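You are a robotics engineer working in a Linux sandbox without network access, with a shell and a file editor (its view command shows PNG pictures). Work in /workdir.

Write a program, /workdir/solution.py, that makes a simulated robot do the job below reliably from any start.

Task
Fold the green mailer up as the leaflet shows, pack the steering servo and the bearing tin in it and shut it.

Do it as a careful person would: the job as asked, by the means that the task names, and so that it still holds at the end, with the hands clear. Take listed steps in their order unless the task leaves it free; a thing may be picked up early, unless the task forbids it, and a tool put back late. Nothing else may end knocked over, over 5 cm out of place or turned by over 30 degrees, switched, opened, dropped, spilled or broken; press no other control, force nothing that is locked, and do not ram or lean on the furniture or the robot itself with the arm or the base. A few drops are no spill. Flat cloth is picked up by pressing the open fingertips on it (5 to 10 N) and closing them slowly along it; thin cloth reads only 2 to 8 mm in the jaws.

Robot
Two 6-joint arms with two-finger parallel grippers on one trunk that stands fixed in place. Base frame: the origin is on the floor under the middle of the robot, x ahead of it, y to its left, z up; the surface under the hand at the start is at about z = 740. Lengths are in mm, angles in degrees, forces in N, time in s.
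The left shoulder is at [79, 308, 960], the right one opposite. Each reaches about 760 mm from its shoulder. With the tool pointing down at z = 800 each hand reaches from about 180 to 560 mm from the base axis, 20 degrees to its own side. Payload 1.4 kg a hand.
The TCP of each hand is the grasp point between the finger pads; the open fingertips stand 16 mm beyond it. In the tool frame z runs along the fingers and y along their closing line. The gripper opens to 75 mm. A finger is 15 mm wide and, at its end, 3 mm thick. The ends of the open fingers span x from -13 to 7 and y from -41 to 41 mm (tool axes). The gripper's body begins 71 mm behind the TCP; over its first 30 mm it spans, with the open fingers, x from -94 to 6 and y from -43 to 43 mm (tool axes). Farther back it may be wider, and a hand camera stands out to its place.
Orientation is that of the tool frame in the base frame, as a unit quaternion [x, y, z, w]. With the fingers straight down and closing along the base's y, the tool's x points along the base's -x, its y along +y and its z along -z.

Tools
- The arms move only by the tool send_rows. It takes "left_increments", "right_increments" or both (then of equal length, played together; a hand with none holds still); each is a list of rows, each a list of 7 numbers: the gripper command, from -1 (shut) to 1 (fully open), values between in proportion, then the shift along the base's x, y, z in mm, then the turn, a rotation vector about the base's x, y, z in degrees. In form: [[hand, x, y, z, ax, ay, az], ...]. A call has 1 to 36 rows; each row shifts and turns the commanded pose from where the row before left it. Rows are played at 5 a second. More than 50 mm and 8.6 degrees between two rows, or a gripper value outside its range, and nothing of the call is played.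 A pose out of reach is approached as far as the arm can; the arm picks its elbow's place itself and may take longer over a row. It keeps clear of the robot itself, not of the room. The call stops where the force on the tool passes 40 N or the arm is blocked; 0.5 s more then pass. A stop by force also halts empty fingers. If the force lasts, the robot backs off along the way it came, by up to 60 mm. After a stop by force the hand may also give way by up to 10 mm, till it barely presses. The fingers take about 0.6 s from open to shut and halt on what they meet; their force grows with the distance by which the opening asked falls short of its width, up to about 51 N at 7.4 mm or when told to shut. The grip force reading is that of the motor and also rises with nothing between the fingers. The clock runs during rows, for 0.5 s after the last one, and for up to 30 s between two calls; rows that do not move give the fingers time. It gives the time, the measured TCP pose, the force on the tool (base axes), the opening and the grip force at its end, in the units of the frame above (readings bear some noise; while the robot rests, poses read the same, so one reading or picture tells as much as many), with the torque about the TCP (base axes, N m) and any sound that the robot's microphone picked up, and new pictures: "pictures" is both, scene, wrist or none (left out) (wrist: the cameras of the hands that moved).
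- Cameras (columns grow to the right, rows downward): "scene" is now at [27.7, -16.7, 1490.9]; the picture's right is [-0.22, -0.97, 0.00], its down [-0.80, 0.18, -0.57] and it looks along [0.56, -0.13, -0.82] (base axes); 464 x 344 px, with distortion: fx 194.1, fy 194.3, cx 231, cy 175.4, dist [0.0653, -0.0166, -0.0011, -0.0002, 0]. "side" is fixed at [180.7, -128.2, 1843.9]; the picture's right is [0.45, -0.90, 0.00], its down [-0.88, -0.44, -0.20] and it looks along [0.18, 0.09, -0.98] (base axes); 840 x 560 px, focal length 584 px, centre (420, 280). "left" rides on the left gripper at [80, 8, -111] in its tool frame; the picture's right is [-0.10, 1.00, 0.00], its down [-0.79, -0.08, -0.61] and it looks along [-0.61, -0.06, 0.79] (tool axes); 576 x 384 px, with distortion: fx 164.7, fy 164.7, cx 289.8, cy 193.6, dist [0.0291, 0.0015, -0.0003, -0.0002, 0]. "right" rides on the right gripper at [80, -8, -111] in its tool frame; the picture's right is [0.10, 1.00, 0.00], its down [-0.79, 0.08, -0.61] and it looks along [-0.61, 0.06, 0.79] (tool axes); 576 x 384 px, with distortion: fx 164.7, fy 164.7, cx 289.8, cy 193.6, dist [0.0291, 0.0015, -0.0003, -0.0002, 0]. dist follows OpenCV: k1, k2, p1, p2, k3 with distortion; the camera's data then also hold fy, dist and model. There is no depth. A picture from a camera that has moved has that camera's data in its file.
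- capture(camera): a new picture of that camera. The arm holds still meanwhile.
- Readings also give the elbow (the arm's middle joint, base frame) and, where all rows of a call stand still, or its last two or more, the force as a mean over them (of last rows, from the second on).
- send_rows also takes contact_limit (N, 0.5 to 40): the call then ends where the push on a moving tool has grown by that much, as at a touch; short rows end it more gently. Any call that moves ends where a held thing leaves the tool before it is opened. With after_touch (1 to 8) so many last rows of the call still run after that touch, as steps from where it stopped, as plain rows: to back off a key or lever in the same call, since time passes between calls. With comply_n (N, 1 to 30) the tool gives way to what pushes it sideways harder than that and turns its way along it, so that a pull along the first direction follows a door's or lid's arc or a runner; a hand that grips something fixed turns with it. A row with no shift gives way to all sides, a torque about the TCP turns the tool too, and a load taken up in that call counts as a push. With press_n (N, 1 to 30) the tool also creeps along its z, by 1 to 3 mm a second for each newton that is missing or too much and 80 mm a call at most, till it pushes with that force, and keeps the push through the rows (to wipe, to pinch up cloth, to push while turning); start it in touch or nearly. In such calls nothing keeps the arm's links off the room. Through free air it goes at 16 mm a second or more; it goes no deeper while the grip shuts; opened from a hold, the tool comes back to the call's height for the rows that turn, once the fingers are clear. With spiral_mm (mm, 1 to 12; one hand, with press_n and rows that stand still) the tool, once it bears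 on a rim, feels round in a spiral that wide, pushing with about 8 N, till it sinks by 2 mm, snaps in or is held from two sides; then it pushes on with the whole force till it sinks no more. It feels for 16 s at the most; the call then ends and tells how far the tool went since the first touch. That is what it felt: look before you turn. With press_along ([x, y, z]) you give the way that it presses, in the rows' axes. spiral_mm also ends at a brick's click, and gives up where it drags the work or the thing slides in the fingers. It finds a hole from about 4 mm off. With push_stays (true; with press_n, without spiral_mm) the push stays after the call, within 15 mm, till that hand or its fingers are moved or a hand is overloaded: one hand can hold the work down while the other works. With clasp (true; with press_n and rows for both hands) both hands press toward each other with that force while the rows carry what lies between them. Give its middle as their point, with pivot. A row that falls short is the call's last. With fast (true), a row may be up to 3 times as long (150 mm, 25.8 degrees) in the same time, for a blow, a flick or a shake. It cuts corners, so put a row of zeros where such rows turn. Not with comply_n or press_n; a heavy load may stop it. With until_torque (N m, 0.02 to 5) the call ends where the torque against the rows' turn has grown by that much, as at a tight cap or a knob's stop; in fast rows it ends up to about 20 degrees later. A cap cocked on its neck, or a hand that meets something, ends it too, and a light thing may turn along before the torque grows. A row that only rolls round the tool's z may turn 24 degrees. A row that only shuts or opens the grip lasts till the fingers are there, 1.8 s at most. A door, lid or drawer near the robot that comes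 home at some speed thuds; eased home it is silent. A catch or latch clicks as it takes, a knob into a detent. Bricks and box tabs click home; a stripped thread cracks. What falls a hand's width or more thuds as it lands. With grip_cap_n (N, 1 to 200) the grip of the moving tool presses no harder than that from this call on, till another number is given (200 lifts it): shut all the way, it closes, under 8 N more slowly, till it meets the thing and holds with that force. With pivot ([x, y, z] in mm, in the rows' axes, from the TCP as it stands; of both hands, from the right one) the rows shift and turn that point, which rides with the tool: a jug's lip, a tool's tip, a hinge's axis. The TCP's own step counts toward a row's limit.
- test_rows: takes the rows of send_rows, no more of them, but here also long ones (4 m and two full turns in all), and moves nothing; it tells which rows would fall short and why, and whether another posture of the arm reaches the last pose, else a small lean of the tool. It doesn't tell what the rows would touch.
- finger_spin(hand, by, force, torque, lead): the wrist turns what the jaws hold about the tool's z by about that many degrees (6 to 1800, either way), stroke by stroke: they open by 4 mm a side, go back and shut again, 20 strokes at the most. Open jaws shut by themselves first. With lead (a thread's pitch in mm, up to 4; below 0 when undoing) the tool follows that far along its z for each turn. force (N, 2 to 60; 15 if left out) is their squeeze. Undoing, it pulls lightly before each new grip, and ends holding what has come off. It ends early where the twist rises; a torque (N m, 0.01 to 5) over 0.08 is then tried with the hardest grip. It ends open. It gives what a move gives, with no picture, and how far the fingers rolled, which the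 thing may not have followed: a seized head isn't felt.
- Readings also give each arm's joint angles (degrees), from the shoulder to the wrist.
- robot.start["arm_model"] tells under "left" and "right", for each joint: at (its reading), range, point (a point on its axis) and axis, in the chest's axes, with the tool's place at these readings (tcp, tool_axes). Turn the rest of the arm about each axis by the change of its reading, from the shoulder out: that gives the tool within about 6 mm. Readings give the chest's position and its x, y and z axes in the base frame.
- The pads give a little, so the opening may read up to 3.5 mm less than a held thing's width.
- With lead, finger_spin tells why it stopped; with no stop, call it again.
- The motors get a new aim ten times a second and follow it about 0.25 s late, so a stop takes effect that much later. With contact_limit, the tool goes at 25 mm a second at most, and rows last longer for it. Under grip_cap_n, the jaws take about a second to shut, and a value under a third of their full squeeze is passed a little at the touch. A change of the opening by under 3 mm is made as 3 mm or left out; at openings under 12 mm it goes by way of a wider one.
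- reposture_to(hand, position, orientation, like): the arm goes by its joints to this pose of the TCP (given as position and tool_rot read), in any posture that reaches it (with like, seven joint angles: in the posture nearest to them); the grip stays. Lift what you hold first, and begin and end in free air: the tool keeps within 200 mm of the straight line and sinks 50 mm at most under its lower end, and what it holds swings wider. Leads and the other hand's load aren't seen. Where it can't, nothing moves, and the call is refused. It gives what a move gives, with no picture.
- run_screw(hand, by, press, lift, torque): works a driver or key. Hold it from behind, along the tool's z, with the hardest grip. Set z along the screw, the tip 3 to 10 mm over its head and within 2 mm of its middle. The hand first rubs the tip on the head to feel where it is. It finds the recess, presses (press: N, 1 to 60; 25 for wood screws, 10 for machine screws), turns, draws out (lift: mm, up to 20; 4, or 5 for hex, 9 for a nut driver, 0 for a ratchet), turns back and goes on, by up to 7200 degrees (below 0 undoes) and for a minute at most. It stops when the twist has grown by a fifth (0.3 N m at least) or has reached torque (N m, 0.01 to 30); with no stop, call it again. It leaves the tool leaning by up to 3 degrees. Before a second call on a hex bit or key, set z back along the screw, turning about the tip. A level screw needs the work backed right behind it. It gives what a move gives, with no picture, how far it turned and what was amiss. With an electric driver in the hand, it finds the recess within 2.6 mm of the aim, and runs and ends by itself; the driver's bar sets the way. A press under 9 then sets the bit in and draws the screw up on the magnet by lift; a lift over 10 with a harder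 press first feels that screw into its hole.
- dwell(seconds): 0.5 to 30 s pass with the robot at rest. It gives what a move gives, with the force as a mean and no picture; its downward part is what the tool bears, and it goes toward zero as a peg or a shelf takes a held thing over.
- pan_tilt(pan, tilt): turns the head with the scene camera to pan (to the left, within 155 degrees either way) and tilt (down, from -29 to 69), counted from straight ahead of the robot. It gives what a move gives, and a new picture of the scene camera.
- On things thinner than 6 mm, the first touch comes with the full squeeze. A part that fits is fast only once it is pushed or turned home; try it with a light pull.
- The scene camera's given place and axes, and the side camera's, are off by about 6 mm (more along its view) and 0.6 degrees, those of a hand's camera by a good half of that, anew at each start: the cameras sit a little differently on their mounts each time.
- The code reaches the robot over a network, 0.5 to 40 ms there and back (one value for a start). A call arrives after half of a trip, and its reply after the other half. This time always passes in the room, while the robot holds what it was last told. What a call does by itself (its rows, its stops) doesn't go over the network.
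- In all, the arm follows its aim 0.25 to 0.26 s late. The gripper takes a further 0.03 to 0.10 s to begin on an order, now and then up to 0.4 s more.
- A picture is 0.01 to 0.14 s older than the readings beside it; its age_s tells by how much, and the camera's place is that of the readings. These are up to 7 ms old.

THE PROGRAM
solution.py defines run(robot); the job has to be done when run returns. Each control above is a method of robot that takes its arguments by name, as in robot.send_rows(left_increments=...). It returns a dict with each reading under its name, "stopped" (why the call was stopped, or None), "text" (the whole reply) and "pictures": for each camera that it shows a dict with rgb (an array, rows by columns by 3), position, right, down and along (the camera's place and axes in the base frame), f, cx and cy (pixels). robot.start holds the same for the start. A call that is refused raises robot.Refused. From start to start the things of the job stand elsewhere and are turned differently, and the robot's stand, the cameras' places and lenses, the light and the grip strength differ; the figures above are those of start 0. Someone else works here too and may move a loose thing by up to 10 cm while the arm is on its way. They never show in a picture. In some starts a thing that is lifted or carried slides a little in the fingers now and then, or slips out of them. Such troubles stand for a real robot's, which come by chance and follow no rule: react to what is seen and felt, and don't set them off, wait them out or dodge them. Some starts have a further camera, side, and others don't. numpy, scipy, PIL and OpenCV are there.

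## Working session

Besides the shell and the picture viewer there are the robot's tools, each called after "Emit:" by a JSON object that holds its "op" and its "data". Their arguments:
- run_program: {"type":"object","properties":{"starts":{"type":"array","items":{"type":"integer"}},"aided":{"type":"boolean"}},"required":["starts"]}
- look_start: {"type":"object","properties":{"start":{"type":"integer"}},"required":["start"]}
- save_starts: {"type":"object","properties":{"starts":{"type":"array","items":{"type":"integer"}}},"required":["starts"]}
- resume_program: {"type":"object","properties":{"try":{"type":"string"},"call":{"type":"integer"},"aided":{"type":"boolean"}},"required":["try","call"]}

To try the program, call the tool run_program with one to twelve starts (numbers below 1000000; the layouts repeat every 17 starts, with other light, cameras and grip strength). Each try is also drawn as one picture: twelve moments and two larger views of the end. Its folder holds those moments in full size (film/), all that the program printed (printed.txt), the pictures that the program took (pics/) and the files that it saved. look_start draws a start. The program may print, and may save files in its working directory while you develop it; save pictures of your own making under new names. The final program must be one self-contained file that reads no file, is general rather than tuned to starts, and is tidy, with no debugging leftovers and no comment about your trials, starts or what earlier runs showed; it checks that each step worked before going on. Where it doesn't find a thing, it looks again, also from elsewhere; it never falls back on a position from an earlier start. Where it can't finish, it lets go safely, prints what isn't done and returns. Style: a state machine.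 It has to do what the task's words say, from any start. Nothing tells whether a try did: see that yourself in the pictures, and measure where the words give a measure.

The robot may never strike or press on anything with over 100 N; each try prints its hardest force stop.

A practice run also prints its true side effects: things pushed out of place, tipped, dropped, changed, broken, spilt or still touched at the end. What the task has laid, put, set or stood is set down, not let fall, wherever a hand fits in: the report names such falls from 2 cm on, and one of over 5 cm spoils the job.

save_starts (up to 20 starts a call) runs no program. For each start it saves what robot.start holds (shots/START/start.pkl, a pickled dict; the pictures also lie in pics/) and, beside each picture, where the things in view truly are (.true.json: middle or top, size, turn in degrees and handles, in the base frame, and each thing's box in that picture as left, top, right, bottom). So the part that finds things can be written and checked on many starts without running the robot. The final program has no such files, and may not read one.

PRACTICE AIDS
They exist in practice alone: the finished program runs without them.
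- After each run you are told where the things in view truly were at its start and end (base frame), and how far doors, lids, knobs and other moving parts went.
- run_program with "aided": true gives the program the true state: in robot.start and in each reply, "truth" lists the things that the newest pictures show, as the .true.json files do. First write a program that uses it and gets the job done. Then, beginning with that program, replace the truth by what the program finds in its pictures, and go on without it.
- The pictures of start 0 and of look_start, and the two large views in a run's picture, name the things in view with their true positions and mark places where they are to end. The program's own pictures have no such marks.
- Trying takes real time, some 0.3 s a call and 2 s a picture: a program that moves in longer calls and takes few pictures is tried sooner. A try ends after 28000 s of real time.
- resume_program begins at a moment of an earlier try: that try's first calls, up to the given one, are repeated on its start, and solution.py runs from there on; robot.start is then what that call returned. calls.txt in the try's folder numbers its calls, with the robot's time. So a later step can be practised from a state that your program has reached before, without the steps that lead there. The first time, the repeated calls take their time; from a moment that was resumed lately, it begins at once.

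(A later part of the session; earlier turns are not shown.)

```bash
cd /workdir && cat src/a_base.py src/b_card.py src/d_sight.py
```

```text
"""Folds the green mailer up as its leaflet shows, packs the steering servo and the bearing tin, and shuts it.

The program keeps a model of the mailer (its place and the angle of each crease) and fits it to the pictures.
The flat blank also serves as the target that shows how the soft arms truly stand. A state machine, Job, looks
at the mailer after every step and goes on with the first thing that is still to do:

    learn         find the blank and the things; calibrate the arms and the scene camera
    clear         put the things where the blank won't sweep over them
    slide, spin   lay the blank sideways before the robot
    crack_front, fold_front, crack_back, raise_back, shift, fold_back
                  stand the front and back walls up, and turn the lid to the back
    fold_ears     fold the four ears in
    make_side     raise each side wall, roll it over the ears and click it home
    fold_wing     fold the lid's wings
    pack          set each thing down in the box
    crack_tuck, shut
                  bend the tuck flap in and shut the lid
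    recover, seek, set_upright, open_lid, press_lid
                  get back on course after trouble

Lengths are in mm, angles in degrees and forces in N.
"""
import re
from collections import Counter
from contextlib import suppress
from typing import NamedTuple

import cv2
import numpy as np
from numpy.linalg import norm
from scipy.optimize import least_squares
from scipy.spatial import cKDTree
from scipy.spatial.transform import Rotation

HANDS = ("left", "right")
EX, EY, EZ = np.eye(3)
TABLE = 740.0
FIELD = ((0, 900), (-750, 750))  # the part of the room that is searched, in x and y


def vec(*values):
    return np.array(values, float)


def unit(v):
    return np.asarray(v, float) / norm(v)


def skew(v):
    return np.array([[0, -v[2], v[1]], [v[2], 0, -v[0]], [-v[1], v[0], 0]])


def turn(axis, degrees):
    """The matrix of a turn about an axis."""
    k, a = skew(unit(axis)), np.radians(degrees)
    return np.eye(3) + np.sin(a) * k + (1 - np.cos(a)) * k @ k


def from_rotvec(degrees):
    return Rotation.from_rotvec(np.radians(degrees)).as_matrix()


def to_rotvec(matrix):
    return np.degrees(Rotation.from_matrix(matrix).as_rotvec())


def wrap(degrees):
    return (degrees + 180) % 360 - 180


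def frame(z, x):
    """Tool axes with the fingers along z and the camera's side toward x."""
    z = unit(z)
    x = unit(np.asarray(x, float) - z * np.dot(x, z))
    return np.column_stack([x, np.cross(z, x), z])


def posture(side, inward, ahead, bearing):
    """Tool axes for the left (side 1) or right (side -1) hand.

    The fingers lean inward and ahead from straight down; the camera bears from the robot's side outward."""
    z = unit([np.tan(np.radians(ahead)), -side * np.tan(np.radians(inward)), -1])
    x = turn(EZ, -side * bearing) @ -EX
    return frame(z, x - (x @ z) / (1 - z[2]) * (z - EZ))


# ------------------------------------------------------------------ the mailer
# Its own frame: x along the base to the right, y toward the lid, z up from the table.

CARD = 3.0  # its thickness


def mirrored(half):
    return half + [(-x, y) for x, y in reversed(half)]


def build_panels():
    """name: (parent, point on the crease, crease axis, outline in the flat blank)"""
    corner = [(52.5 + 22 * np.cos(a), 248.5 + 22 * np.sin(a)) for a in np.radians([0, 22, 45, 68, 90])]
    notch = [(10.5, -113), (9.1, -107.8), (5.2, -103.9)]
    panels = {
        "base": (None, (0, 0), EX, mirrored([(90.7, -54), (90.7, 54)])),
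        "front": ("base", (0, -54), -EX, mirrored([(0.1, -102.5)] + notch[::-1] + [(87.4, -113), (87.4, -54)])),
        "back": ("base", (0, 54), EX, mirrored([(87.4, 54), (87.4, 113)])),
        "lid": ("back", (0, 113), EX, mirrored([(79.2, 113), (79.2, 217.5)])),
        "tuck": ("lid", (0, 217.5), EX, mirrored([(74.5, 217.5)] + corner)),
    }
    ear = [(87.4, 57), (133, 57), (137, 61), (137, 96), (112, 110), (87.4, 111)]
    wing = [(79.2, 116), (90, 118), (102, 125.5), (115, 139), (129, 160), (129, 193), (79.2, 210.5)]
    for s, side in ((1, "R"), (-1, "L")):
        parts = {
            "outer": ("base", 90.7, [(90.7, -54.5), (149.9, -54.5), (149.9, 54.5), (90.7, 54.5)]),
            "top": ("outer" + side, 149.9, [(149.9, -51), (156.6, -51), (156.6, 51), (149.9, 51)]),
            "inner": ("top" + side, 156.6, [(156.6, -51), (214, -48), (214, 48), (156.6, 51)]),
            "front_ear": ("front", 87.4, [(x, -y) for x, y in reversed(ear)]),
            "back_ear": ("back", 87.4, ear),
            "wing": ("lid", 79.2, wing),
        }
        for name, (parent, x, outline) in parts.items():
            panels[name + side] = (parent, (s * x, 0), -s * EY, [(s * a, b) for a, b in outline[::s]])
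    return panels


PANELS = build_panels()
NAMES = list(PANELS)
CREASES = NAMES[1:]
LOCKED = dict(outer=89.6, top=81, inner=99, front_ear=89.5, back_ear=89.5)  # a finished side
CREASE_LENGTHS = dict(front=175, back=175, lid=158, front_ear=54, back_ear=54)


def lineage(name):
    """The creases that lie between the base and a panel."""
    return [] if name == "base" else lineage(PANELS[name][0]) + [name]


def sample_outline(outline, pitch):
    """Points along an outline and the direction of the edge at each."""
    points, tangents = [], []
    for a, b in zip(outline, outline[1:] + outline[:1]):
        a, b = vec(*a, 0), vec(*b, 0)
        n = max(1, round(norm(b - a) / pitch))
        points += [a + (b - a) * (i + 0.5) / n for i in range(n)]
        tangents += [unit(b - a)] * n
    return np.array(points), np.array(tangents)


def fine_outline(outline):
    """An outline with its long edges divided, so that they can bend in a distorted picture."""
    points = []
    for a, b in zip(outline, outline[1:] + outline[:1]):
        n = int(np.hypot(b[0] - a[0], b[1] - a[1]) // 25) + 1
        points += list(np.linspace(vec(*a, 0), vec(*b, 0), n, endpoint=False))
    return np.array(points)


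EDGES = {name: sample_outline(panel[3], 4.0) for name, panel in PANELS.items()}
OUTLINES = {name: fine_outline(panel[3]) for name, panel in PANELS.items()}


class Mailer:
    """Where the mailer lies and how far each crease is folded. Tipped, it rests on its back wall, not its base."""

    def __init__(self, origin, yaw, angles=None, tipped=False):
        self.origin, self.yaw, self.tipped = np.array(origin, float), float(yaw), tipped
        self.angles = dict(angles or dict.fromkeys(CREASES, 0.0))

    def copy(self, **angles):
        return Mailer(self.origin, self.yaw, {**self.angles, **angles}, self.tipped)

    def moved(self, x, y, yaw):
        return Mailer(self.origin + vec(x, y, 0), self.yaw + yaw, self.angles, self.tipped)

    def is_raised(self, panel):
        return abs(self.angles[panel]) > 3 or sum(self.angles[name] for name in lineage(panel)) > 20

    @property
    def axes(self):
        return turn(EZ, self.yaw)

    def to_world(self, point):
        return np.asarray(point, float) @ self.axes.T + self.origin

    def to_own(self, point):
        return (np.asarray(point, float) - self.origin) @ self.axes

    def placements(self):
        """For each panel the rotation and shift that take the flat blank to the world."""
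        tilt, heel = turn(-EX, self.angles["back"] * self.tipped), vec(*PANELS["back"][1], CARD / 2)
        placed = {"base": (self.axes @ tilt, self.to_world(heel - tilt @ heel))}
        for name in CREASES:
            parent, point, axis, _ = PANELS[name]
            rot, shift = placed[parent]
            fold, pivot = turn(axis, self.angles[name]), vec(*point, CARD / 2)
            placed[name] = (rot @ fold, shift + rot @ (pivot - fold @ pivot))
        return placed

    def point(self, panel, x, y, z=0):
        """Where a point of the flat blank is now."""
        rot, shift = self.placements()[panel]
        return rot @ vec(x, y, z) + shift

    def normal(self, panel):
        """The way that a panel's inner face looks."""
        return self.placements()[panel][0][:, 2]

    def crease(self, name):
        """A point on the crease and the axis that it folds about."""
        parent, point, axis, _ = PANELS[name]
        rot, shift = self.placements()[parent]
        return rot @ vec(*point, CARD / 2) + shift, rot @ axis

    def cloud(self):
        """Points all over the card."""
        rims = [EDGES[name][0][::2] @ rot.T + shift for name, (rot, shift) in self.placements().items()]
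        return np.vstack([rim.mean(0) + share * (rim - rim.mean(0)) for rim in rims for share in (1, 0.75, 0.5, 0.2)])

    def outlines(self):
        return [(OUTLINES[name] + CARD / 2 * EZ) @ rot.T + shift for name, (rot, shift) in self.placements().items()]


# ------------------------------------------------------------------ seeing

def washed(brightness):
    """How much of its colour a camera leaves to something this bright."""
    return np.interp(brightness, [215, 235, 255], [1, 0.8, 0.4]).astype(np.float32)


class View:
    """A picture with its camera. Its evidence is positive where it shows green card, negative where bare table."""

    def __init__(self, picture):
        self.position = np.array(picture["position"], float)
        self.axes = Rotation.from_matrix(np.transpose([picture[k] for k in ("right", "down", "along")])).as_matrix()
        self.focal = vec(picture["f"], picture.get("fy", picture["f"]))
        self.centre = vec(picture["cx"], picture["cy"])
        self.dist = np.array(picture.get("dist", np.zeros(5)), float)
        self.rgb = picture["rgb"].astype(np.float32)
        self.size = vec(*self.rgb.shape[1::-1])
        red, green, blue = cv2.split(cv2.GaussianBlur(self.rgb, (0, 0), 0.8))
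        total = red + green + blue + 25
        self.red = self.rgb[..., 0].copy()
        self.green, self.warm = (green - np.maximum(red, blue)) / total, (red - blue) / total
        tint = self.warm / washed(green)
        woody = (self.green < 0.01) & (tint > 0.06) & (total > 200)
        spots = level_grid((320, 580), (-500, 500), TABLE, 10)
        columns, rows = self.project(spots[self.shows(spots)]).astype(int).T
        wood = np.transpose([tint[rows, columns], green[rows, columns]])[woody[rows, columns]]
        wood_tint, wood_light = np.median(wood, 0) if len(wood) else (0.13, 170)
        self.pallor = wood_tint * washed(cv2.blur(green, (25, 25))) - self.warm
        self.light = green / wood_light  # this and pallor are against the table's wood
        self.card = self.green > 0.025
        self.wood = (abs(self.green + 0.055) < 0.065) & (tint > wood_tint - 0.045) & (self.light > 0.35)
        self.evidence = np.select([self.card, self.wood, self.light > 0.45], [1, -1, -0.5], 0).astype(np.float32)

    def ignore(self, decoys):
        """Takes green at these pixels for no sign of the mailer."""
        self.evidence[decoys & self.card] = 0

    def project(self, points):
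        own = (points - self.position) @ self.axes
        flat = own[..., :2] / np.maximum(own[..., 2:], 5)
        r2 = np.minimum((flat * flat).sum(-1, keepdims=True), 6)
        k1, k2, p1, p2, _ = self.dist
        bent = flat * (1 + k1 * r2 + k2 * r2 * r2 + 2 * (flat @ vec(p2, p1))[..., None]) + r2 * vec(p2, p1)
        return np.clip(bent * self.focal + self.centre, -4000, 4000)

    def shows(self, points, margin=3):
        pixels = self.project(points)
        own = (points - self.position) @ self.axes
        inside = ((pixels > margin) & (pixels < self.size - 1 - margin)).all(-1)
        return inside & (own[..., 2] > 20) & (np.hypot(own[..., 0], own[..., 1]) < 2.2 * own[..., 2])

    def gradient(self, points, normals):
        """Pixels that each point's image moves along its normal for a millimetre along x, y and z."""
        here = self.project(points)
        return np.stack([((self.project(points + 0.1 * e) - here) * normals).sum(1) * 10 for e in np.eye(3)], 1)


def sample(image, pixels):
    return cv2.remap(image, pixels.astype(np.float32), None, cv2.INTER_LINEAR, borderValue=0)


def cover(mailer, view):
    """The pixels that the mailer covers, at twice the picture's size."""
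    mask = np.zeros((int(view.size[1] * 2), int(view.size[0] * 2)), np.uint8)
    for name, (rot, shift) in mailer.placements().items():
        faces = [view.project((OUTLINES[name] + z * EZ) @ rot.T + shift) for z in (0, CARD)]
        a, b = [np.round((face * 2 + 0.5) * 8).astype(np.int32) for face in faces]
        for polygon in [a, b, *np.stack([a, np.roll(a, 1, 0), np.roll(b, 1, 0), b], 1)]:
            cv2.fillPoly(mask, [polygon], 255, shift=3)
    return mask


def decoys_in(view, mailer):
    """Where the view shows green that isn't the mailer, such as the leaflet's drawings."""
    own = cv2.dilate(cover(mailer, view), np.ones((11, 11)))[::2, ::2] > 0
    return cv2.dilate((view.card & ~own).astype(np.uint8), np.ones((3, 3))) > 0


def silhouette(mailer, view):
    """Points on the mailer's outline in the picture: panel, place, pixel and outward normal."""
    mask, found = cover(mailer, view), []
    for index, (name, (rot, shift)) in enumerate(mailer.placements().items()):
        points, tangents = EDGES[name]
        low, tangents = points @ rot.T + shift, tangents @ rot.T
        high = low + CARD * rot[:, 2]
        at_low, at_high = view.project(low), view.project(high)
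        normals = (view.project(low + 0.5 * tangents) - at_low)[:, ::-1] * [1, -1]
        normals /= norm(normals, axis=1, keepdims=True) + 1e-9
        outward = view.project(low + 0.5 * np.cross(tangents, rot[:, 2])) - at_low
        normals *= np.sign((outward * normals).sum(1, keepdims=True))
        upper = ((at_high - at_low) * normals).sum(1, keepdims=True) > 0
        places, pixels = np.where(upper, high, low), np.where(upper, at_high, at_low)
        beyond = pixels[:, None] + normals[:, None] * vec(1.2, 2.5, 4)[:, None]
        keep = view.shows(places) & (sample(mask, beyond * 2 + 0.5) < 60).all(1)
        found.append((np.full(keep.sum(), index), places[keep], pixels[keep], normals[keep]))
    return [np.concatenate(part) for part in zip(*found)]


def find_outline(view, pixels, normals, reach):
    """How far along each normal green card gives way to something lighter, and whether it does."""
    steps = np.arange(-reach - 3, reach + 3.01, 0.5)
    line = pixels[:, None] + normals[:, None] * steps[:, None]
    evidence, red = sample(view.evidence, line), sample(view.red, line)
    card, table = evidence > 0.5, evidence < -0.4
    c = np.arange(6, len(steps) - 6)
    rise = red[:, c + 1] - red[:, c - 1]
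    edge = (card[:, c - 6] | card[:, c - 4]) & table[:, c + 4] & table[:, c + 6]
    edge &= (rise >= np.roll(rise, 1, 1)) & (rise >= np.roll(rise, -1, 1))
    edge &= (rise > 0.2 * (red[:, c + 5] - red[:, c - 5])) & (red[:, c + 5] > 1.25 * red[:, c - 5])
    nearest = c[np.where(edge, abs(steps[c]), 1e3).argmin(1)]
    window = red[np.arange(len(pixels))[:, None], nearest[:, None] + np.arange(-5, 6)]
    dark, light = window[:, :2].mean(1, keepdims=True), window[:, -2:].mean(1, keepdims=True)
    share = np.clip((window[:, 2:-2] - dark) / np.maximum(light - dark, 1), 0, 1)
    return steps[nearest] + 1.75 - 0.5 * share.sum(1), edge.any(1)


def robust_step(jacobian, misses, scale, spread, drift):
    """A Gauss-Newton step that discounts outliers. The unknowns are already drift from their expected values."""
    prior, step = np.diag(1 / spread**2), np.zeros(len(spread))
    for widen in (3, 1, 1, 1, 1):
        weights = 0.25 / (scale**2 + ((misses - jacobian @ step) / widen) ** 2)
        information = jacobian.T @ (jacobian * weights[:, None]) + prior
        step = np.linalg.solve(information, jacobian.T @ (weights * misses) - prior @ drift)
    return step, information


def camera_jacobian(view, places, gradient):
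    """How the outline's points move in the picture with the camera's shift and turn, and with the edges' blur."""
    swing = np.radians(np.cross(places - view.position, gradient))
    return np.hstack([-gradient, -swing, np.ones((len(places), 1))])


def place_camera(mailer, view, reaches, shift, tilt):
    """Moves the view's camera, by about shift and tilt, till the mailer's outline fits.

    Gives the covariance of its pose, or None if the outline doesn't fit."""
    position, axes, drift, spread = view.position, view.axes, np.zeros(7), np.repeat([shift, tilt, 0.3], [3, 3, 1])
    for reach in reaches:
        _, places, pixels, normals = silhouette(mailer, view)
        if len(places) < 60:
            return None
        misses, seen = find_outline(view, pixels, normals, reach)
        places, misses = places[seen], misses[seen] - drift[6]
        jacobian = camera_jacobian(view, places, view.gradient(places, normals[seen]))
        step, information = robust_step(jacobian, misses, max(0.5, reach / 6), spread, drift)
        drift += step
        view.position, view.axes = position + drift[:3], from_rotvec(drift[3:6]) @ axes
    if (abs(misses - jacobian @ step) < 0.7).sum() < max(100, 0.7 * len(misses)):
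        return None
    return np.linalg.inv(information)[:6, :6]


def levers(mailer, panels, places, creases):
    """How each place moves with the mailer's x, y and yaw and with each of these creases."""
    moves = [np.broadcast_to(axis, places.shape) for axis in (EX, EY)]
    moves.append(np.radians(np.cross(EZ, places - mailer.origin)))
    for name in creases:
        point, axis = mailer.crease(name)
        carried = np.array([name in lineage(other) for other in NAMES], float)[panels]
        if mailer.tipped and name == "back":
            carried -= 1
        moves.append(np.radians(np.cross(axis, places - point)) * carried[:, None])
    return np.stack(moves, 2)


def track(mailer, views, creases=(), reaches=(20, 14, 10, 6, 4, 3, 3)):
    """Fits the mailer's place and the angles of these creases to the views."""
    own = 3 + len(creases)
    spread = vec(15, 15, 6, *[15] * len(creases), *[0.7, 0.7, 0.7, 0.15, 0.15, 0.15, 0.3] * len(views))
    drift, fitted = np.zeros(len(spread)), mailer
    for reach in reaches:
        blocks, all_misses = [], []
        for i, view in enumerate(views):
            panels, places, pixels, normals = silhouette(fitted, view)
            if not len(places):
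                continue
            misses, seen = find_outline(view, pixels, normals, reach)
            panels, places, gradient = panels[seen], places[seen], view.gradient(places[seen], normals[seen])
            block, camera = np.zeros((len(places), len(spread))), slice(own + 7 * i, own + 7 * i + 7)
            block[:, :own] = (gradient[:, None] @ levers(fitted, panels, places, creases))[:, 0]
            block[:, camera] = camera_jacobian(view, places, gradient)
            blocks.append(block)
            all_misses.append(misses[seen] - block[:, camera] @ drift[camera])
        if not blocks:
            break
        step, _ = robust_step(np.vstack(blocks), np.concatenate(all_misses), max(0.5, reach / 6), spread, drift)
        drift += step
        fitted = mailer.moved(*drift[:3])
        for name, change in zip(creases, drift[3:]):
            fitted.angles[name] = np.clip(fitted.angles[name] + change, -8, 100)
    return fitted


def agreement(mailer, views):
    """Square millimetres of card that the views show where this mailer would be, less what they show else."""
    outlines, total = mailer.outlines(), 0
    points, cuts = np.vstack(outlines), np.cumsum([len(outline) for outline in outlines])[:-1]
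    for view in views:
        mask = np.zeros(view.evidence.shape, np.uint8)
        for polygon in np.split(np.round(view.project(points) * 8).astype(np.int32), cuts):
            cv2.fillPoly(mask, [polygon], 1, shift=3)
        pixel = 1.2 * (view.position[2] - TABLE) / view.focal[0]
        total += cv2.mean(view.evidence, mask)[0] * cv2.countNonZero(mask) * pixel**2
    return total


def search_place(mailer, views):
    """Shifts and turns the mailer, by ever smaller steps, while it agrees better with the views."""
    score = agreement(mailer, views)
    for step in (32, 16, 8, 4, 2):
        for _ in range(12):
            options = [mailer.moved(*(sign * step * e)) for e in np.diag([1, 1, 0.4]) for sign in (1, -1)]
            scores = [agreement(option, views) for option in options]
            if max(scores) <= score:
                break
            mailer, score = options[np.argmax(scores)], max(scores)
    return mailer


def search_creases(mailer, views, creases):
    """Tries these creases at every angle. Each keeps its angle unless another agrees clearly better."""
    expected = mailer.angles
    for name in creases * 2:
        options = [mailer] + [mailer.copy(**{name: angle}) for angle in range(0, 91, 6)]
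        doubt = 70 if mailer.is_raised(name) else 200
        mailer = max(options, key=lambda m: agreement(m, views) - doubt * abs(m.angles[name] - expected[name]) ** 0.5)
    return mailer


def recognise(guesses, views, doubtful, fixed):
    """The mailer as the views show it, from the best of these guesses. Doubtful creases may be at any angle."""
    found = [search_place(search_creases(search_place(guess, views), views, doubtful), views) for guess in guesses]
    best = found[np.argmax([agreement(mailer, views) - 400 * rank for rank, mailer in enumerate(found)])]
    free = [name for name in CREASES if best.is_raised(name) and name not in fixed and "top" not in name]
    return track(best, views, free, (8, 6, 4, 3, 3))


def share_seen(mailer, views):
    """Of what the views show where the mailer is meant to be, how much is card rather than table."""
    masks = [cv2.erode(cover(mailer, view), np.ones((5, 5)))[::2, ::2] > 0 for view in views]
    card = sum(view.card[mask].sum() for view, mask in zip(views, masks))
    return card / (card + sum(view.wood[mask].sum() for view, mask in zip(views, masks)) + 50)


def top_view(view, image, grid):
    """The image laid out on a level grid of places."""
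    return sample(image.astype(np.float32), np.where(view.shows(grid, 0)[..., None], view.project(grid), -9))


def level_grid(xs, ys, height, pitch):
    return np.stack(np.meshgrid(np.arange(*xs, pitch), np.arange(*ys, pitch), [height], indexing="ij"), -1)[:, :, 0]


def stencil(outlines, pitch, half):
    """A square grid, half cells from its middle to each side, that is 1 within the outlines."""
    shape = np.zeros((2 * half + 1,) * 2, np.uint8)
    for outline in outlines:
        cv2.fillPoly(shape, [np.round((outline[:, 1::-1] / pitch + half) * 8).astype(np.int32)], 1, shift=3)
    return shape


def find_blank(view):
    """The flat blank's rough place, and how well it matches, up to 1."""
    pitch, half = 5, 62
    grid = level_grid(*FIELD, TABLE + CARD, pitch)
    plan = np.pad(top_view(view, 1.0 * view.card - view.wood, grid), half)
    best = (-np.inf,)
    for yaw in range(-180, 180, 3):
        shape = stencil(Mailer([0, 0, 0], yaw).outlines(), pitch, half)
        pattern = (2.0 * shape - cv2.dilate(shape, np.ones((7, 7)))).astype(np.float32)
        _, score, _, (column, row) = cv2.minMaxLoc(cv2.matchTemplate(plan, pattern, cv2.TM_CCORR))
        best = max(best, (score / abs(pattern).sum(), yaw, row, column))
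    score, yaw, row, column = best
    return Mailer(grid[row, column] - CARD * EZ, yaw), score


class Table:
    """Where the table's top is free: from near to far in its middle, and by how much around each place."""

    def __init__(self, view, mailer, things):
        pitch = 5
        self.grid = level_grid(*FIELD, TABLE, pitch)
        blank = cv2.dilate(cover(mailer, view), np.ones((13, 13)))[::2, ::2] > 0
        free = top_view(view, view.wood | blank, self.grid) > 0.5
        for place in [thing.place for thing in things if thing.place is not None]:
            free |= norm(self.grid - place, axis=2) < 55
        free = cv2.medianBlur(free.astype(np.uint8), 5)
        self.room = cv2.distanceTransform(free, cv2.DIST_L2, 3) * pitch
        xs, taken = self.grid[:, 0, 0], free[:, abs(self.grid[0, :, 1]) < 180].mean(1) < 0.9
        middle = mailer.origin[0] + 70
        self.near, self.far = xs[taken & (xs < middle)].max(initial=0), xs[taken & (xs > middle)].min(initial=xs[-1])


class Thing:
    """A thing to be packed. Its solid is given by points around its middle, lying with its length along x."""

    def __init__(self, name, solid, narrowest, round_):
        self.name, self.solid, self.narrowest, self.round = name, np.array(solid, float), narrowest, round_
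        self.place, self.yaw, self.match = None, 0.0, 0.0

    def marks(self, view):
        """Two maps of the picture: where it looks like the thing, and where it shows the thing's own sign."""
        if self.round:
            nearby, share = [cv2.blur(np.float32(image), (101, 101)) for image in (view.pallor * view.wood, view.wood)]
            pale = np.clip((view.pallor - nearby / (share + 0.05) - 0.02) / 0.03, 0, 1) * ~view.card
            return pale * (view.light > 0.3), pale * (view.light > 0.5)
        dark = np.clip((0.7 - view.light) / 0.25, 0, 1) * ~view.card
        return dark, (view.green < -0.13) & (view.warm > 0.15)

    def spot(self, view, around, span, pitch, enough=0.42):
        """Looks for the thing within span of a place, and tells whether it is there. If not, its place is unknown."""
        half, middle = int(56 / pitch), vec(*around[:2], TABLE + self.solid[:, 2].mean())
        across = vec(-1, 1) * (span + half * pitch)
        grid = level_grid(middle[0] + across, middle[1] + across, middle[2], pitch)
        like, sign, ground = [top_view(view, image, grid) for image in (*self.marks(view), view.wood | view.card)]
        best = (-np.inf,)
        for yaw in [0] if self.round else range(0, 180, 4):
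            rays = self.solid @ turn(EZ, yaw).T + vec(*middle[:2], TABLE) - view.position
            shadow = (view.position + rays * (middle - view.position)[2] / rays[:, 2:] - middle)[:, :2]
            inside = stencil([cv2.convexHull(shadow.astype(np.float32))[:, 0]], pitch, half)
            away = cv2.distanceTransform(1 - inside, cv2.DIST_L2, 3) * pitch
            rim, ring = (away > 0) & (away < 10), (away > 14) & (away < 26)
            means = [cv2.matchTemplate(image, (zone / zone.sum()).astype(np.float32), cv2.TM_CCORR)
                     for image, zone in ((like, inside), (like, rim), (sign, inside), (ground, ring))]
            match = (means[0] - means[1]) * np.minimum(means[2] / 0.08, 1) * np.minimum(means[3] + 0.1, 1) ** 3
            _, score, _, (column, row) = cv2.minMaxLoc(match)
            best = max(best, (score, yaw, row, column))
        self.match, self.yaw, row, column = best
        self.place = vec(*grid[row + half, column + half, :2], TABLE) if self.match > enough else None
        return self.place is not None


def things_to_pack():
    servo = [(x, y, z) for x in (-21, 21) for y in (-14, 14) for z in (0, 20)]
    tin = [(23 * np.cos(a), 23 * np.sin(a), 16) for a in np.radians(range(0, 360, 15))]
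    return [Thing("steering servo", servo, 14, False), Thing("bearing tin", tin, 35, True)]
```

```bash
cd /workdir && cat src/c_arm.py src/e_rig.py
```

```text
# ------------------------------------------------------------------ the arms

JOINTS = [0, 1, 3, 4, 5, 6]  # the readings that belong to joints that move
SOFTNESS = np.degrees(1 / vec(80, 80, 80, 15, 15, 10))  # degrees that a motor gives for each N m
FLEX = vec(0.04, 0.04, 0.04, 0.6, 0.5, 0.6)  # and the joint beyond the motor
DEADBAND = vec(0.33, 1.05, 0.7, 0.7, 0.74, 0.58)  # degrees that a joint trails by friction
JITTER = vec(0.12, 0.18, 0.22, 0.25, 0.25, 0.5)  # misses too small to mend
BACKLASH = vec(0.2, 0.08, 0.04, 0.07, 0.07, 0.09)
TIP = vec(-1, 0, 16)  # midway between the fingertips, in the tool frame
CAMERA = vec(87, 0, -136)  # the middle of the hand camera's housing, from TIP
WRIST = vec(-43, 0, -256)
STAND, STAND_TOP = 170, 895  # how far ahead the robot's own stand reaches, and how high with some margin
SIDE = 500  # how far to its side a hand goes of its own accord; the table may end at a wall
# Balls, from TIP, that cover a finger and the hand's body: x, y, z and radius.
FINGER = np.array([(0, 2, -4, 7), (-6, 3, -16, 13), (-14, 5, -31, 15),
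                   (-36, 7, -46, 15), (-5, 7, -50, 14), (-66, 10, -62, 15)])
PALM = np.array([(x, y, -85, 24) for x in (-75, -43, -11) for y in (-27, 27)]
                + [(-43, 0, -130, 35), (35, 0, -142, 18), (*CAMERA, 33)])

# How an arm truly stands: joint offsets, sag of joints 2, 4 and 5, shift and tilt of the
# shoulder, shift and turn of the hand's camera. What is expected, and how far it may be off.
ERRORS_EXPECTED = vec(*[0] * 6, 0.07, 0.35, -0.45, 0, 0, 0, 0, -0.2, *[0] * 6)
ERRORS_SPREAD = vec(1, 1, 1, 4, 3, 4, 0.03, 0.2, 0.2, 20, 4, 4, 0.15, 0.2, 3, 3, 3, 0.3, 0.3, 0.3)


def turns(axis, degrees):
    """The matrices of many turns about one unit axis."""
    k, a = skew(axis), np.radians(degrees)[:, None, None]
    return np.eye(3) + np.sin(a) * k + (1 - np.cos(a)) * (k @ k)


class Arm:
    """Kinematics of one arm. Joint angles come as rows; poses are those of TIP."""

    def __init__(self, hand, start):
        model, chest = start["arm_model"][hand], vec(*start["chest position"])
        self.hand = hand
        self.at = vec(*model["at"])[JOINTS]
        self.limits = np.array(model["range"])[JOINTS]
        self.points = np.array(model["point"])[JOINTS] + chest
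        self.axes = [unit(a) for a in np.array(model["axis"])[JOINTS]]
        self.tool = Rotation.from_matrix(np.transpose(model["tool_axes"])).as_matrix()
        self.tip = model["tcp"] + chest + self.tool @ TIP
        tip, axes = self.read_pose(start)
        camera = View(start["pictures"][hand])
        self.mount = axes.T @ (camera.position - tip), axes.T @ camera.axes
        self.errors = ERRORS_EXPECTED.copy()

    def read_pose(self, reply):
        axes = Rotation.from_quat(reply[self.hand + "_tool_rot"]).as_matrix()
        return reply[self.hand + "_position"] + axes @ TIP, axes

    def chain(self, q):
        """Tip, tool axes, and each joint's place and axis for an arm without errors."""
        rot, shift = np.tile(np.eye(3), (len(q), 1, 1)), np.zeros((len(q), 3))
        places, axes = [], []
        for point, axis, angle in zip(self.points, self.axes, (q - self.at).T):
            places.append(rot @ point + shift)
            axes.append(rot @ axis)
            rot = rot @ turns(axis, angle)
            shift = places[-1] - rot @ point
        return rot @ self.tip + shift, rot @ self.tool, np.stack(places, 1), np.stack(axes, 1)

    def unchain(self, tips, tools):
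        """Joint angles for poses of an arm without errors, and the room left to the joints' ends."""
        q = np.tile(vec(0, 35, 85, 55, 90, 0), (len(tips), 1))
        out = tips - 150 * tools[:, :, 2] - self.points[0]
        q[:, 0] = np.degrees(np.arctan2(out[:, 1], out[:, 0])) * self.axes[0][2]
        for _ in range(60):
            tip, tool, places, axes = self.chain(q)
            miss = np.hstack([tips - tip, 200 * np.radians(to_rotvec(tools @ tool.transpose(0, 2, 1)))])
            if abs(miss).max() < 0.01:
                break
            jac = np.concatenate([np.cross(axes, tip[:, None] - places), 200 * axes], 2)
            normal = jac @ jac.transpose(0, 2, 1) + 25 * np.eye(6)
            step = np.degrees(np.linalg.solve(normal, jac @ miss[..., None]))[..., 0]
            q += step / np.maximum(1, abs(step).max(1, keepdims=True) / 20)
        q[:, 5] = wrap(q[:, 5])
        room = np.minimum(q - self.limits[:, 0], self.limits[:, 1] - q).min(1)
        return q, np.where(abs(miss).max(1) < 0.5, room, -99)

    def sag(self, q):
        """How far the arm's own weight bends each joint."""
        tip, tool, places, axes = self.chain(q)
        middles = np.concatenate([(places[:, 1:5] + places[:, 2:]) / 2, (tip + tool @ vec(-40, 0, -106))[:, None]], 1)
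        weights = vec(1.5, 1, 0.45, 0.4, 0.7)[:, None] * -9.81e-3 * EZ
        bent = np.zeros_like(q)
        for j, give in zip((1, 3, 4), self.errors[6:9]):
            moment = np.cross(middles[:, j - 1:] - places[:, j, None], weights[j - 1:]).sum(1)
            bent[:, j] = give * (moment * axes[:, j]).sum(1)
        return bent

    def shoulder(self):
        tilt = from_rotvec([*self.errors[12:14], 0])
        return tilt, self.errors[9:12] + self.points[0] - tilt @ self.points[0]

    def pose(self, q):
        """Where the hand truly is at these motor angles."""
        tip, tool, _, _ = self.chain(q + self.errors[:6] + self.sag(q))
        tilt, shift = self.shoulder()
        return tip @ tilt.T + shift, tilt @ tool

    def camera(self, q):
        """Where the hand's camera truly is at these motor angles."""
        tip, tool = self.pose(q)
        return tip + tool @ (self.mount[0] + self.errors[14:17]), tool @ from_rotvec(self.errors[17:]) @ self.mount[1]

    def solve(self, tips, tools):
        """Motor angles that truly put the hand at these poses, and the room left to the joints' ends."""
        tilt, shift = self.shoulder()
        q, room = self.unchain((np.array(tips) - shift) @ tilt, tilt.T @ np.array(tools))
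        q = q - self.errors[:6] - self.sag(q)
        return q, np.where(room > -99, np.minimum(q - self.limits[:, 0], self.limits[:, 1] - q).min(1), room)

    def balls(self, q, openings):
        """Middles and radii of balls that cover the hand and the forearm, in all of these postures."""
        (tips, tools), places = self.pose(q), self.chain(q)[2]
        fingers = [(FINGER[:, :3] + openings[:, None, None] / 2 * EY) * vec(1, s, 1) for s in (1, -1)]
        own = np.concatenate([*fingers, np.tile(PALM[:, :3], (len(q), 1, 1))], 1)
        forearm = np.linspace(places[:, 3], places[:, 2], 6, axis=1)
        middles = np.concatenate([tips[:, None] + own @ tools.transpose(0, 2, 1), places[:, 4:], forearm], 1)
        return middles.reshape(-1, 3), np.tile(np.r_[FINGER[:, 3], FINGER[:, 3], PALM[:, 3], 36, 32, [44] * 6], len(q))

    def torques(self, q, loads):
        """What each joint has to exert, in N m, for the tip to exert these forces and moments."""
        tip, _, places, axes = self.chain(q)
        return (np.concatenate([np.cross(axes, tip[:, None] - places), axes], 2) @ loads[..., None])[..., 0] / 1000


# ------------------------------------------------------------------ moving

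class Trouble(Exception):
    """A step went wrong; the hands have to get clear and the scene be looked at anew."""


def load(force, lever=(0, 0, 0)):
    """Force and moment about TIP of a force that the hand exerts at lever from TIP."""
    return np.concatenate([force, np.cross(lever, force)])


class Way(NamedTuple):
    """A waypoint of TIP. What is left out stays as it was; push is the force, or load, that the hand is to exert."""
    tip: object = None
    tool: object = None
    opening: object = None
    push: object = None
    rows: object = None


class Hand(Arm):
    """An arm with what it was last told. Commands lead the aim by the joints' friction and by the push."""

    def __init__(self, hand, start):
        super().__init__(hand, start)
        self.side, self.mark = (1, "L") if hand == "left" else (-1, "R")
        self.usual_lead = np.zeros(6)
        self.opening = start[hand + "_gripper_width"]
        self.read(start)
        self.halt(start)
        self.drop_aim()

    def halt(self, reply):
        """Takes the pose that is read for the one commanded, as the robot does after a stop."""
        self.sent = self.read_pose(reply)

    def drop_aim(self):
        """Gives up the way that was planned, and aims at where the hand is."""
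        self.heading, self.lead, self.push = np.zeros(6), np.zeros(6), np.zeros(6)
        self.aim = self.motors.copy()

    def read(self, reply):
        tip, tool = self.read_pose(reply)
        self.motors = self.unchain(tip[None], tool[None])[0][0]
        self.width = reply[self.hand + "_gripper_width"]

    @property
    def angles(self):
        """The joints' angles beyond the motors' play and flex."""
        return self.motors - BACKLASH * self.heading - FLEX * self.torques(self.motors[None], self.push[None])[0]

    def now(self):
        return [part[0] for part in self.pose(self.angles[None])]

    def aimed(self):
        return [part[0] for part in self.pose(self.aim[None])]

    def miss(self):
        """How far the fingertips are from their aim."""
        return self.now()[0] - self.aimed()[0]

    def reaches(self, ways, room=2):
        return self.solve([w.tip for w in ways], [w.tool for w in ways])[1].min() > room

    def eased(self, tip, tool, opening=None):
        """A waypoint in free air, moved off the stand and the wall, and turned as far as the arm needs to reach it."""
        camera, wrist = tip + tool @ CAMERA, tip + tool @ WRIST
        tip = tip + max(0, STAND + 55 - camera[0]) * (camera[2] < STAND_TOP + 75) * EX
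        tip = tip - max(0, max(self.side * camera[1], self.side * wrist[1]) + 40 - SIDE) * self.side * EY
        reach = (tip - self.points[0]) * vec(1, 1, 0)
        to_easiest = to_rotvec(frame(unit(reach) * norm(reach / 620) ** 2 - EZ, -reach) @ tool.T)
        tools = [turn(np.cross(reach, EZ), angle) @ tool for angle in range(0, 25, 4)]
        tools += [from_rotvec(share * to_easiest) @ tool for share in np.linspace(0.1, 1, 10)]
        room = self.solve([tip] * len(tools), tools)[1]
        return Way(tip, tools[np.minimum(room, 7).argmax()], opening)

    def trace(self, ways, pace, swing):
        """Joint angles, opening and push for each row of a way through these waypoints.

        Where a joint would come to its end, the fingers lean a little away from the shoulder."""
        (tip, tool), opening, push, steps = self.aimed(), self.opening, self.push, []
        for way in ways:
            shift = np.zeros(3) if way.tip is None else way.tip - tip
            twist = np.zeros(3) if way.tool is None else to_rotvec(way.tool @ tool.T)
            widen = 0 if way.opening is None else way.opening - opening
            press = np.zeros(6) if way.push is None else np.pad(way.push, (0, 6 - len(way.push))) - push
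            needed = max(norm(shift) / pace, norm(twist) / swing, abs(widen) / 25, norm(press[:3]) / 5)
            rows = way.rows or int(needed) + 1
            for share in np.arange(1, rows + 1) / rows:
                steps.append((tip + share * shift, from_rotvec(share * twist) @ tool,
                              opening + share * widen, push + share * press))
            tip, tool, opening, push = steps[-1]
        tips, tools, openings, pushes = map(np.array, zip(*steps))
        q, room = self.solve(tips, tools)
        for _ in range(6):
            tight = room < 1
            if tight.any():
                tools[tight] = [turn(np.cross(tip - self.points[0], EZ), 2) for tip in tips[tight]] @ tools[tight]
                q[tight], room[tight] = self.solve(tips[tight], tools[tight])
        if room.min() < 0:
            raise Trouble(f"the {self.hand} hand can't reach {tips[room.argmin()].round()}")
        return q, openings, pushes

    def command(self, q, openings, pushes):
        """The poses to command for the joints to go along q."""
        leads = []
        for target in q:
            travel = target - self.aim
            self.heading = np.clip(self.heading + travel / 0.2, -1, 1)
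            self.lead = self.usual_lead + (self.lead - self.usual_lead) * np.exp(-abs(travel) / 3)
            self.aim = target
            leads.append(self.lead + (DEADBAND + BACKLASH) * self.heading)
        commanded = q + leads + (SOFTNESS + FLEX) * self.torques(q, pushes)
        commanded = np.clip(commanded, self.limits[:, 0] + 0.7, self.limits[:, 1] - 0.7)
        self.opening, self.push = openings[-1], pushes[-1]
        return list(zip(*self.chain(commanded)[:2], openings))

    def rows(self, poses):
        """Rows for send_rows that lead through these commanded poses."""
        rows = []
        for tip, tool, opening in poses:
            shift = tip - self.sent[0] - (tool - self.sent[1]) @ TIP
            rows.append([np.clip(opening / 37.5 - 1, -1, 1), *shift, *to_rotvec(tool @ self.sent[1].T)])
            self.sent = tip, tool
        return rows

    def take_back(self, rows):
        """Undoes the last rows that were made for it, since the robot hasn't played them."""
        for row in rows[::-1]:
            tip, tool = self.sent
            before = from_rotvec(-row[4:]) @ tool
            self.sent = tip - row[1:4] + (before - tool) @ TIP, before

    def mend(self):
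        """Changes the leads so that each joint makes up what it lacks of its aim."""
        lack = self.aim - self.angles
        lacking = abs(lack) > JITTER
        self.usual_lead += 0.15 * lack * (abs(self.heading) > 0.9)
        self.lead += lack * np.where(np.sign(lack) * self.heading > 0.9, 1, 0.7) * lacking
        self.heading = np.where(lacking, np.sign(lack), self.heading)


class Rig:
    """Both hands, the cameras and the microphone."""

    def __init__(self, robot):
        self.robot = robot
        self.hands = [Hand(name, robot.start) for name in HANDS]
        self.scene_camera, self.heard = None, ""

    def take(self, reply):
        """Notes a reply's readings and sounds. A stop is trouble."""
        self.heard += str(reply.get("heard", ""))
        for hand in self.hands:
            hand.read(reply)
        if reply["stopped"]:
            for hand in self.hands:
                hand.halt(reply)
            self.abandon(reply["stopped"])

    def abandon(self, reason):
        for hand in self.hands:
            hand.drop_aim()
        raise Trouble(reason)

    def move(self, paths, pace=30, swing=7, **options):
        """Takes each hand of paths through its waypoints, at so many millimetres and degrees a row."""
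        traces = {hand: hand.trace(ways, pace, swing) for hand, ways in paths.items()}
        count = max(len(q) for q, _, _ in traces.values())
        self.play({hand: hand.command(*[np.concatenate([part, part[[-1] * (count - len(part))]]) for part in trace])
                   for hand, trace in traces.items()}, **options)

    def play(self, plans, **options):
        """Sends commanded poses, and goes on after a call that has ended early for a harmless reason.

        Card that gives way in the jaws ends a call as a lost load does, and so does a row that falls a little short."""
        rows = np.array([hand.rows(poses) for hand, poses in plans.items()])
        splits = np.maximum(norm(rows[..., 1:4], axis=2) / 49, norm(rows[..., 4:], axis=2) / 8.4).max(0).astype(int) + 1
        rows[..., 1:] /= splits[:, None]
        rows, sources = np.repeat(rows, splits, 1), np.repeat(np.arange(len(splits)), splits)
        for first in range(0, len(sources), 36):
            parts = {hand.hand + "_increments": part[first:first + 36].tolist() for hand, part in zip(plans, rows)}
            reply = self.robot.send_rows(**parts, **options)
            if "left the tool" in (reply["stopped"] or ""):
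                row = re.search(r"row (\d+)", reply["stopped"])
                played = sources[min(first + int(row[1]) - 1, len(sources) - 1)] if row else -1
                self.hold_again(reply, plans)
                return self.play({hand: poses[played:] for hand, poses in plans.items()}, **options)
            self.take(reply)
            if any("out of reach" in key for key in reply):
                played = sources[first + self.fall_short(reply, dict(zip(plans, rows[:, first:])))] + 1
                if played < len(splits):
                    self.play({hand: poses[played:] for hand, poses in plans.items()}, **options)
                return

    def hold_again(self, reply, moving):
        """After a harmless stop, has a hand that is at rest take up its push again."""
        resting = {hand: [(*hand.sent, hand.opening)] * 2 for hand in self.hands if hand not in moving}
        self.take({**reply, "stopped": None})
        for hand in self.hands:
            hand.halt(reply)
        if resting:
            self.play(resting)

    def fall_short(self, reply, rows):
        """Notes how far each hand's rows were played, when one fell short. Gives that row's index."""
        notes = {hand: note for hand in rows for key, note in reply.items() if f"{hand.hand} hand out of reach" in key}
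        figures = {hand: re.search(r"row (\d+):.* ([\d.]+) mm.* ([\d.]+) deg", note) for hand, note in notes.items()}
        last = min(int(found[1]) for found in figures.values()) - 1
        lacks = {hand: float(found[2]) + 3 * float(found[3]) for hand, found in figures.items()}
        for hand, own in rows.items():
            length = norm(own[last, 1:4]) + 3 * norm(own[last, 4:])
            hand.take_back([own[last] * min(lacks.get(hand, 0) / max(length, 0.1), 1), *own[last + 1:]])
        if max(lacks.values()) > 18:
            self.abandon(notes[max(lacks, key=lacks.get)])
        return last

    def agree(self):
        """Tells the robot outright the poses that the hands are taken to be commanded to."""
        for hand in self.hands:
            tip, tool = hand.sent
            with suppress(self.robot.Refused):
                self.take(self.robot.reposture_to(hand=hand.hand, position=(tip - tool @ TIP).tolist(),
                                                  orientation=Rotation.from_matrix(tool).as_quat().tolist(),
                                                  like=np.insert(hand.motors, 2, 0).tolist()))

    def settle(self, hands, within=1.5):
        """Brings hands that are in free air right onto their aims."""
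        self.move({hand: [Way(rows=1)] for hand in hands})
        for _ in range(4):
            misses = {hand: norm(hand.miss()) for hand in hands}
            off = [hand for hand in hands if misses[hand] > within]
            if max(misses.values()) > 15:
                raise Trouble("something is in the way")
            if not off:
                return
            for hand in off:
                hand.mend()
            self.move({hand: [Way(rows=2)] for hand in off})

    def wait(self, seconds):
        self.take(self.robot.dwell(seconds=seconds))

    def look(self, hand):
        """A view of a hand's camera, placed by the calibrated arm."""
        view = View(self.robot.capture(camera=hand.hand)["pictures"][hand.hand])
        view.position, view.axes = [part[0] for part in hand.camera(hand.angles[None])]
        return view

    def survey(self):
        """A view of the scene camera, placed as calibrated once it is."""
        view = View(self.robot.capture(camera="scene")["pictures"]["scene"])
        if self.scene_camera:
            view.position, view.axes, decoys = self.scene_camera
            view.ignore(decoys)
        return view

    def aim_head(self, pan, tilt):
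        self.scene_camera = None
        self.take(self.robot.pan_tilt(pan=pan, tilt=tilt))


def calibrate(hands, sightings, mailer):
    """Fits the arms' errors and the blank's place to sightings: hand, joint angles, view and covariance.

    Each sighting's camera was fitted to the blank as it lies in mailer. Gives the blank and the typical miss."""
    size = len(ERRORS_EXPECTED)
    slack = np.diag(vec(0.5, 0.5, 0.5, 0.1, 0.1, 0.1) ** 2)
    groups = []
    for hand in hands:
        own = [s for s in sightings if s[0] is hand]
        if own:
            groups.append((hand, np.array([s[1] for s in own]), mailer.to_own([s[2].position for s in own]),
                           mailer.axes.T @ np.array([s[2].axes for s in own]),
                           np.array([np.linalg.inv(np.linalg.cholesky(s[3] + slack)) for s in own])))

    def moved(x):
        return Mailer(mailer.origin + x[-4:-1] * vec(10, 10, 1), mailer.yaw + 1.5 * x[-1])

    def misses(x):
        blank, parts = moved(x), []
        for i, (hand, q, positions, axes, whiten) in enumerate(groups):
            hand.errors = ERRORS_EXPECTED + ERRORS_SPREAD * x[i * size:(i + 1) * size]
            position, rot = hand.camera(q)
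            twist = to_rotvec(blank.axes @ axes @ rot.transpose(0, 2, 1))
            miss = np.hstack([blank.to_world(positions) - position, twist])
            parts.append((whiten @ miss[..., None]).ravel())
        return np.concatenate(parts + [x])

    x = least_squares(misses, np.zeros(len(groups) * size + 4), method="lm", xtol=1e-4).x
    return moved(x), np.sqrt(np.mean(misses(x)[:-len(x)] ** 2))
```

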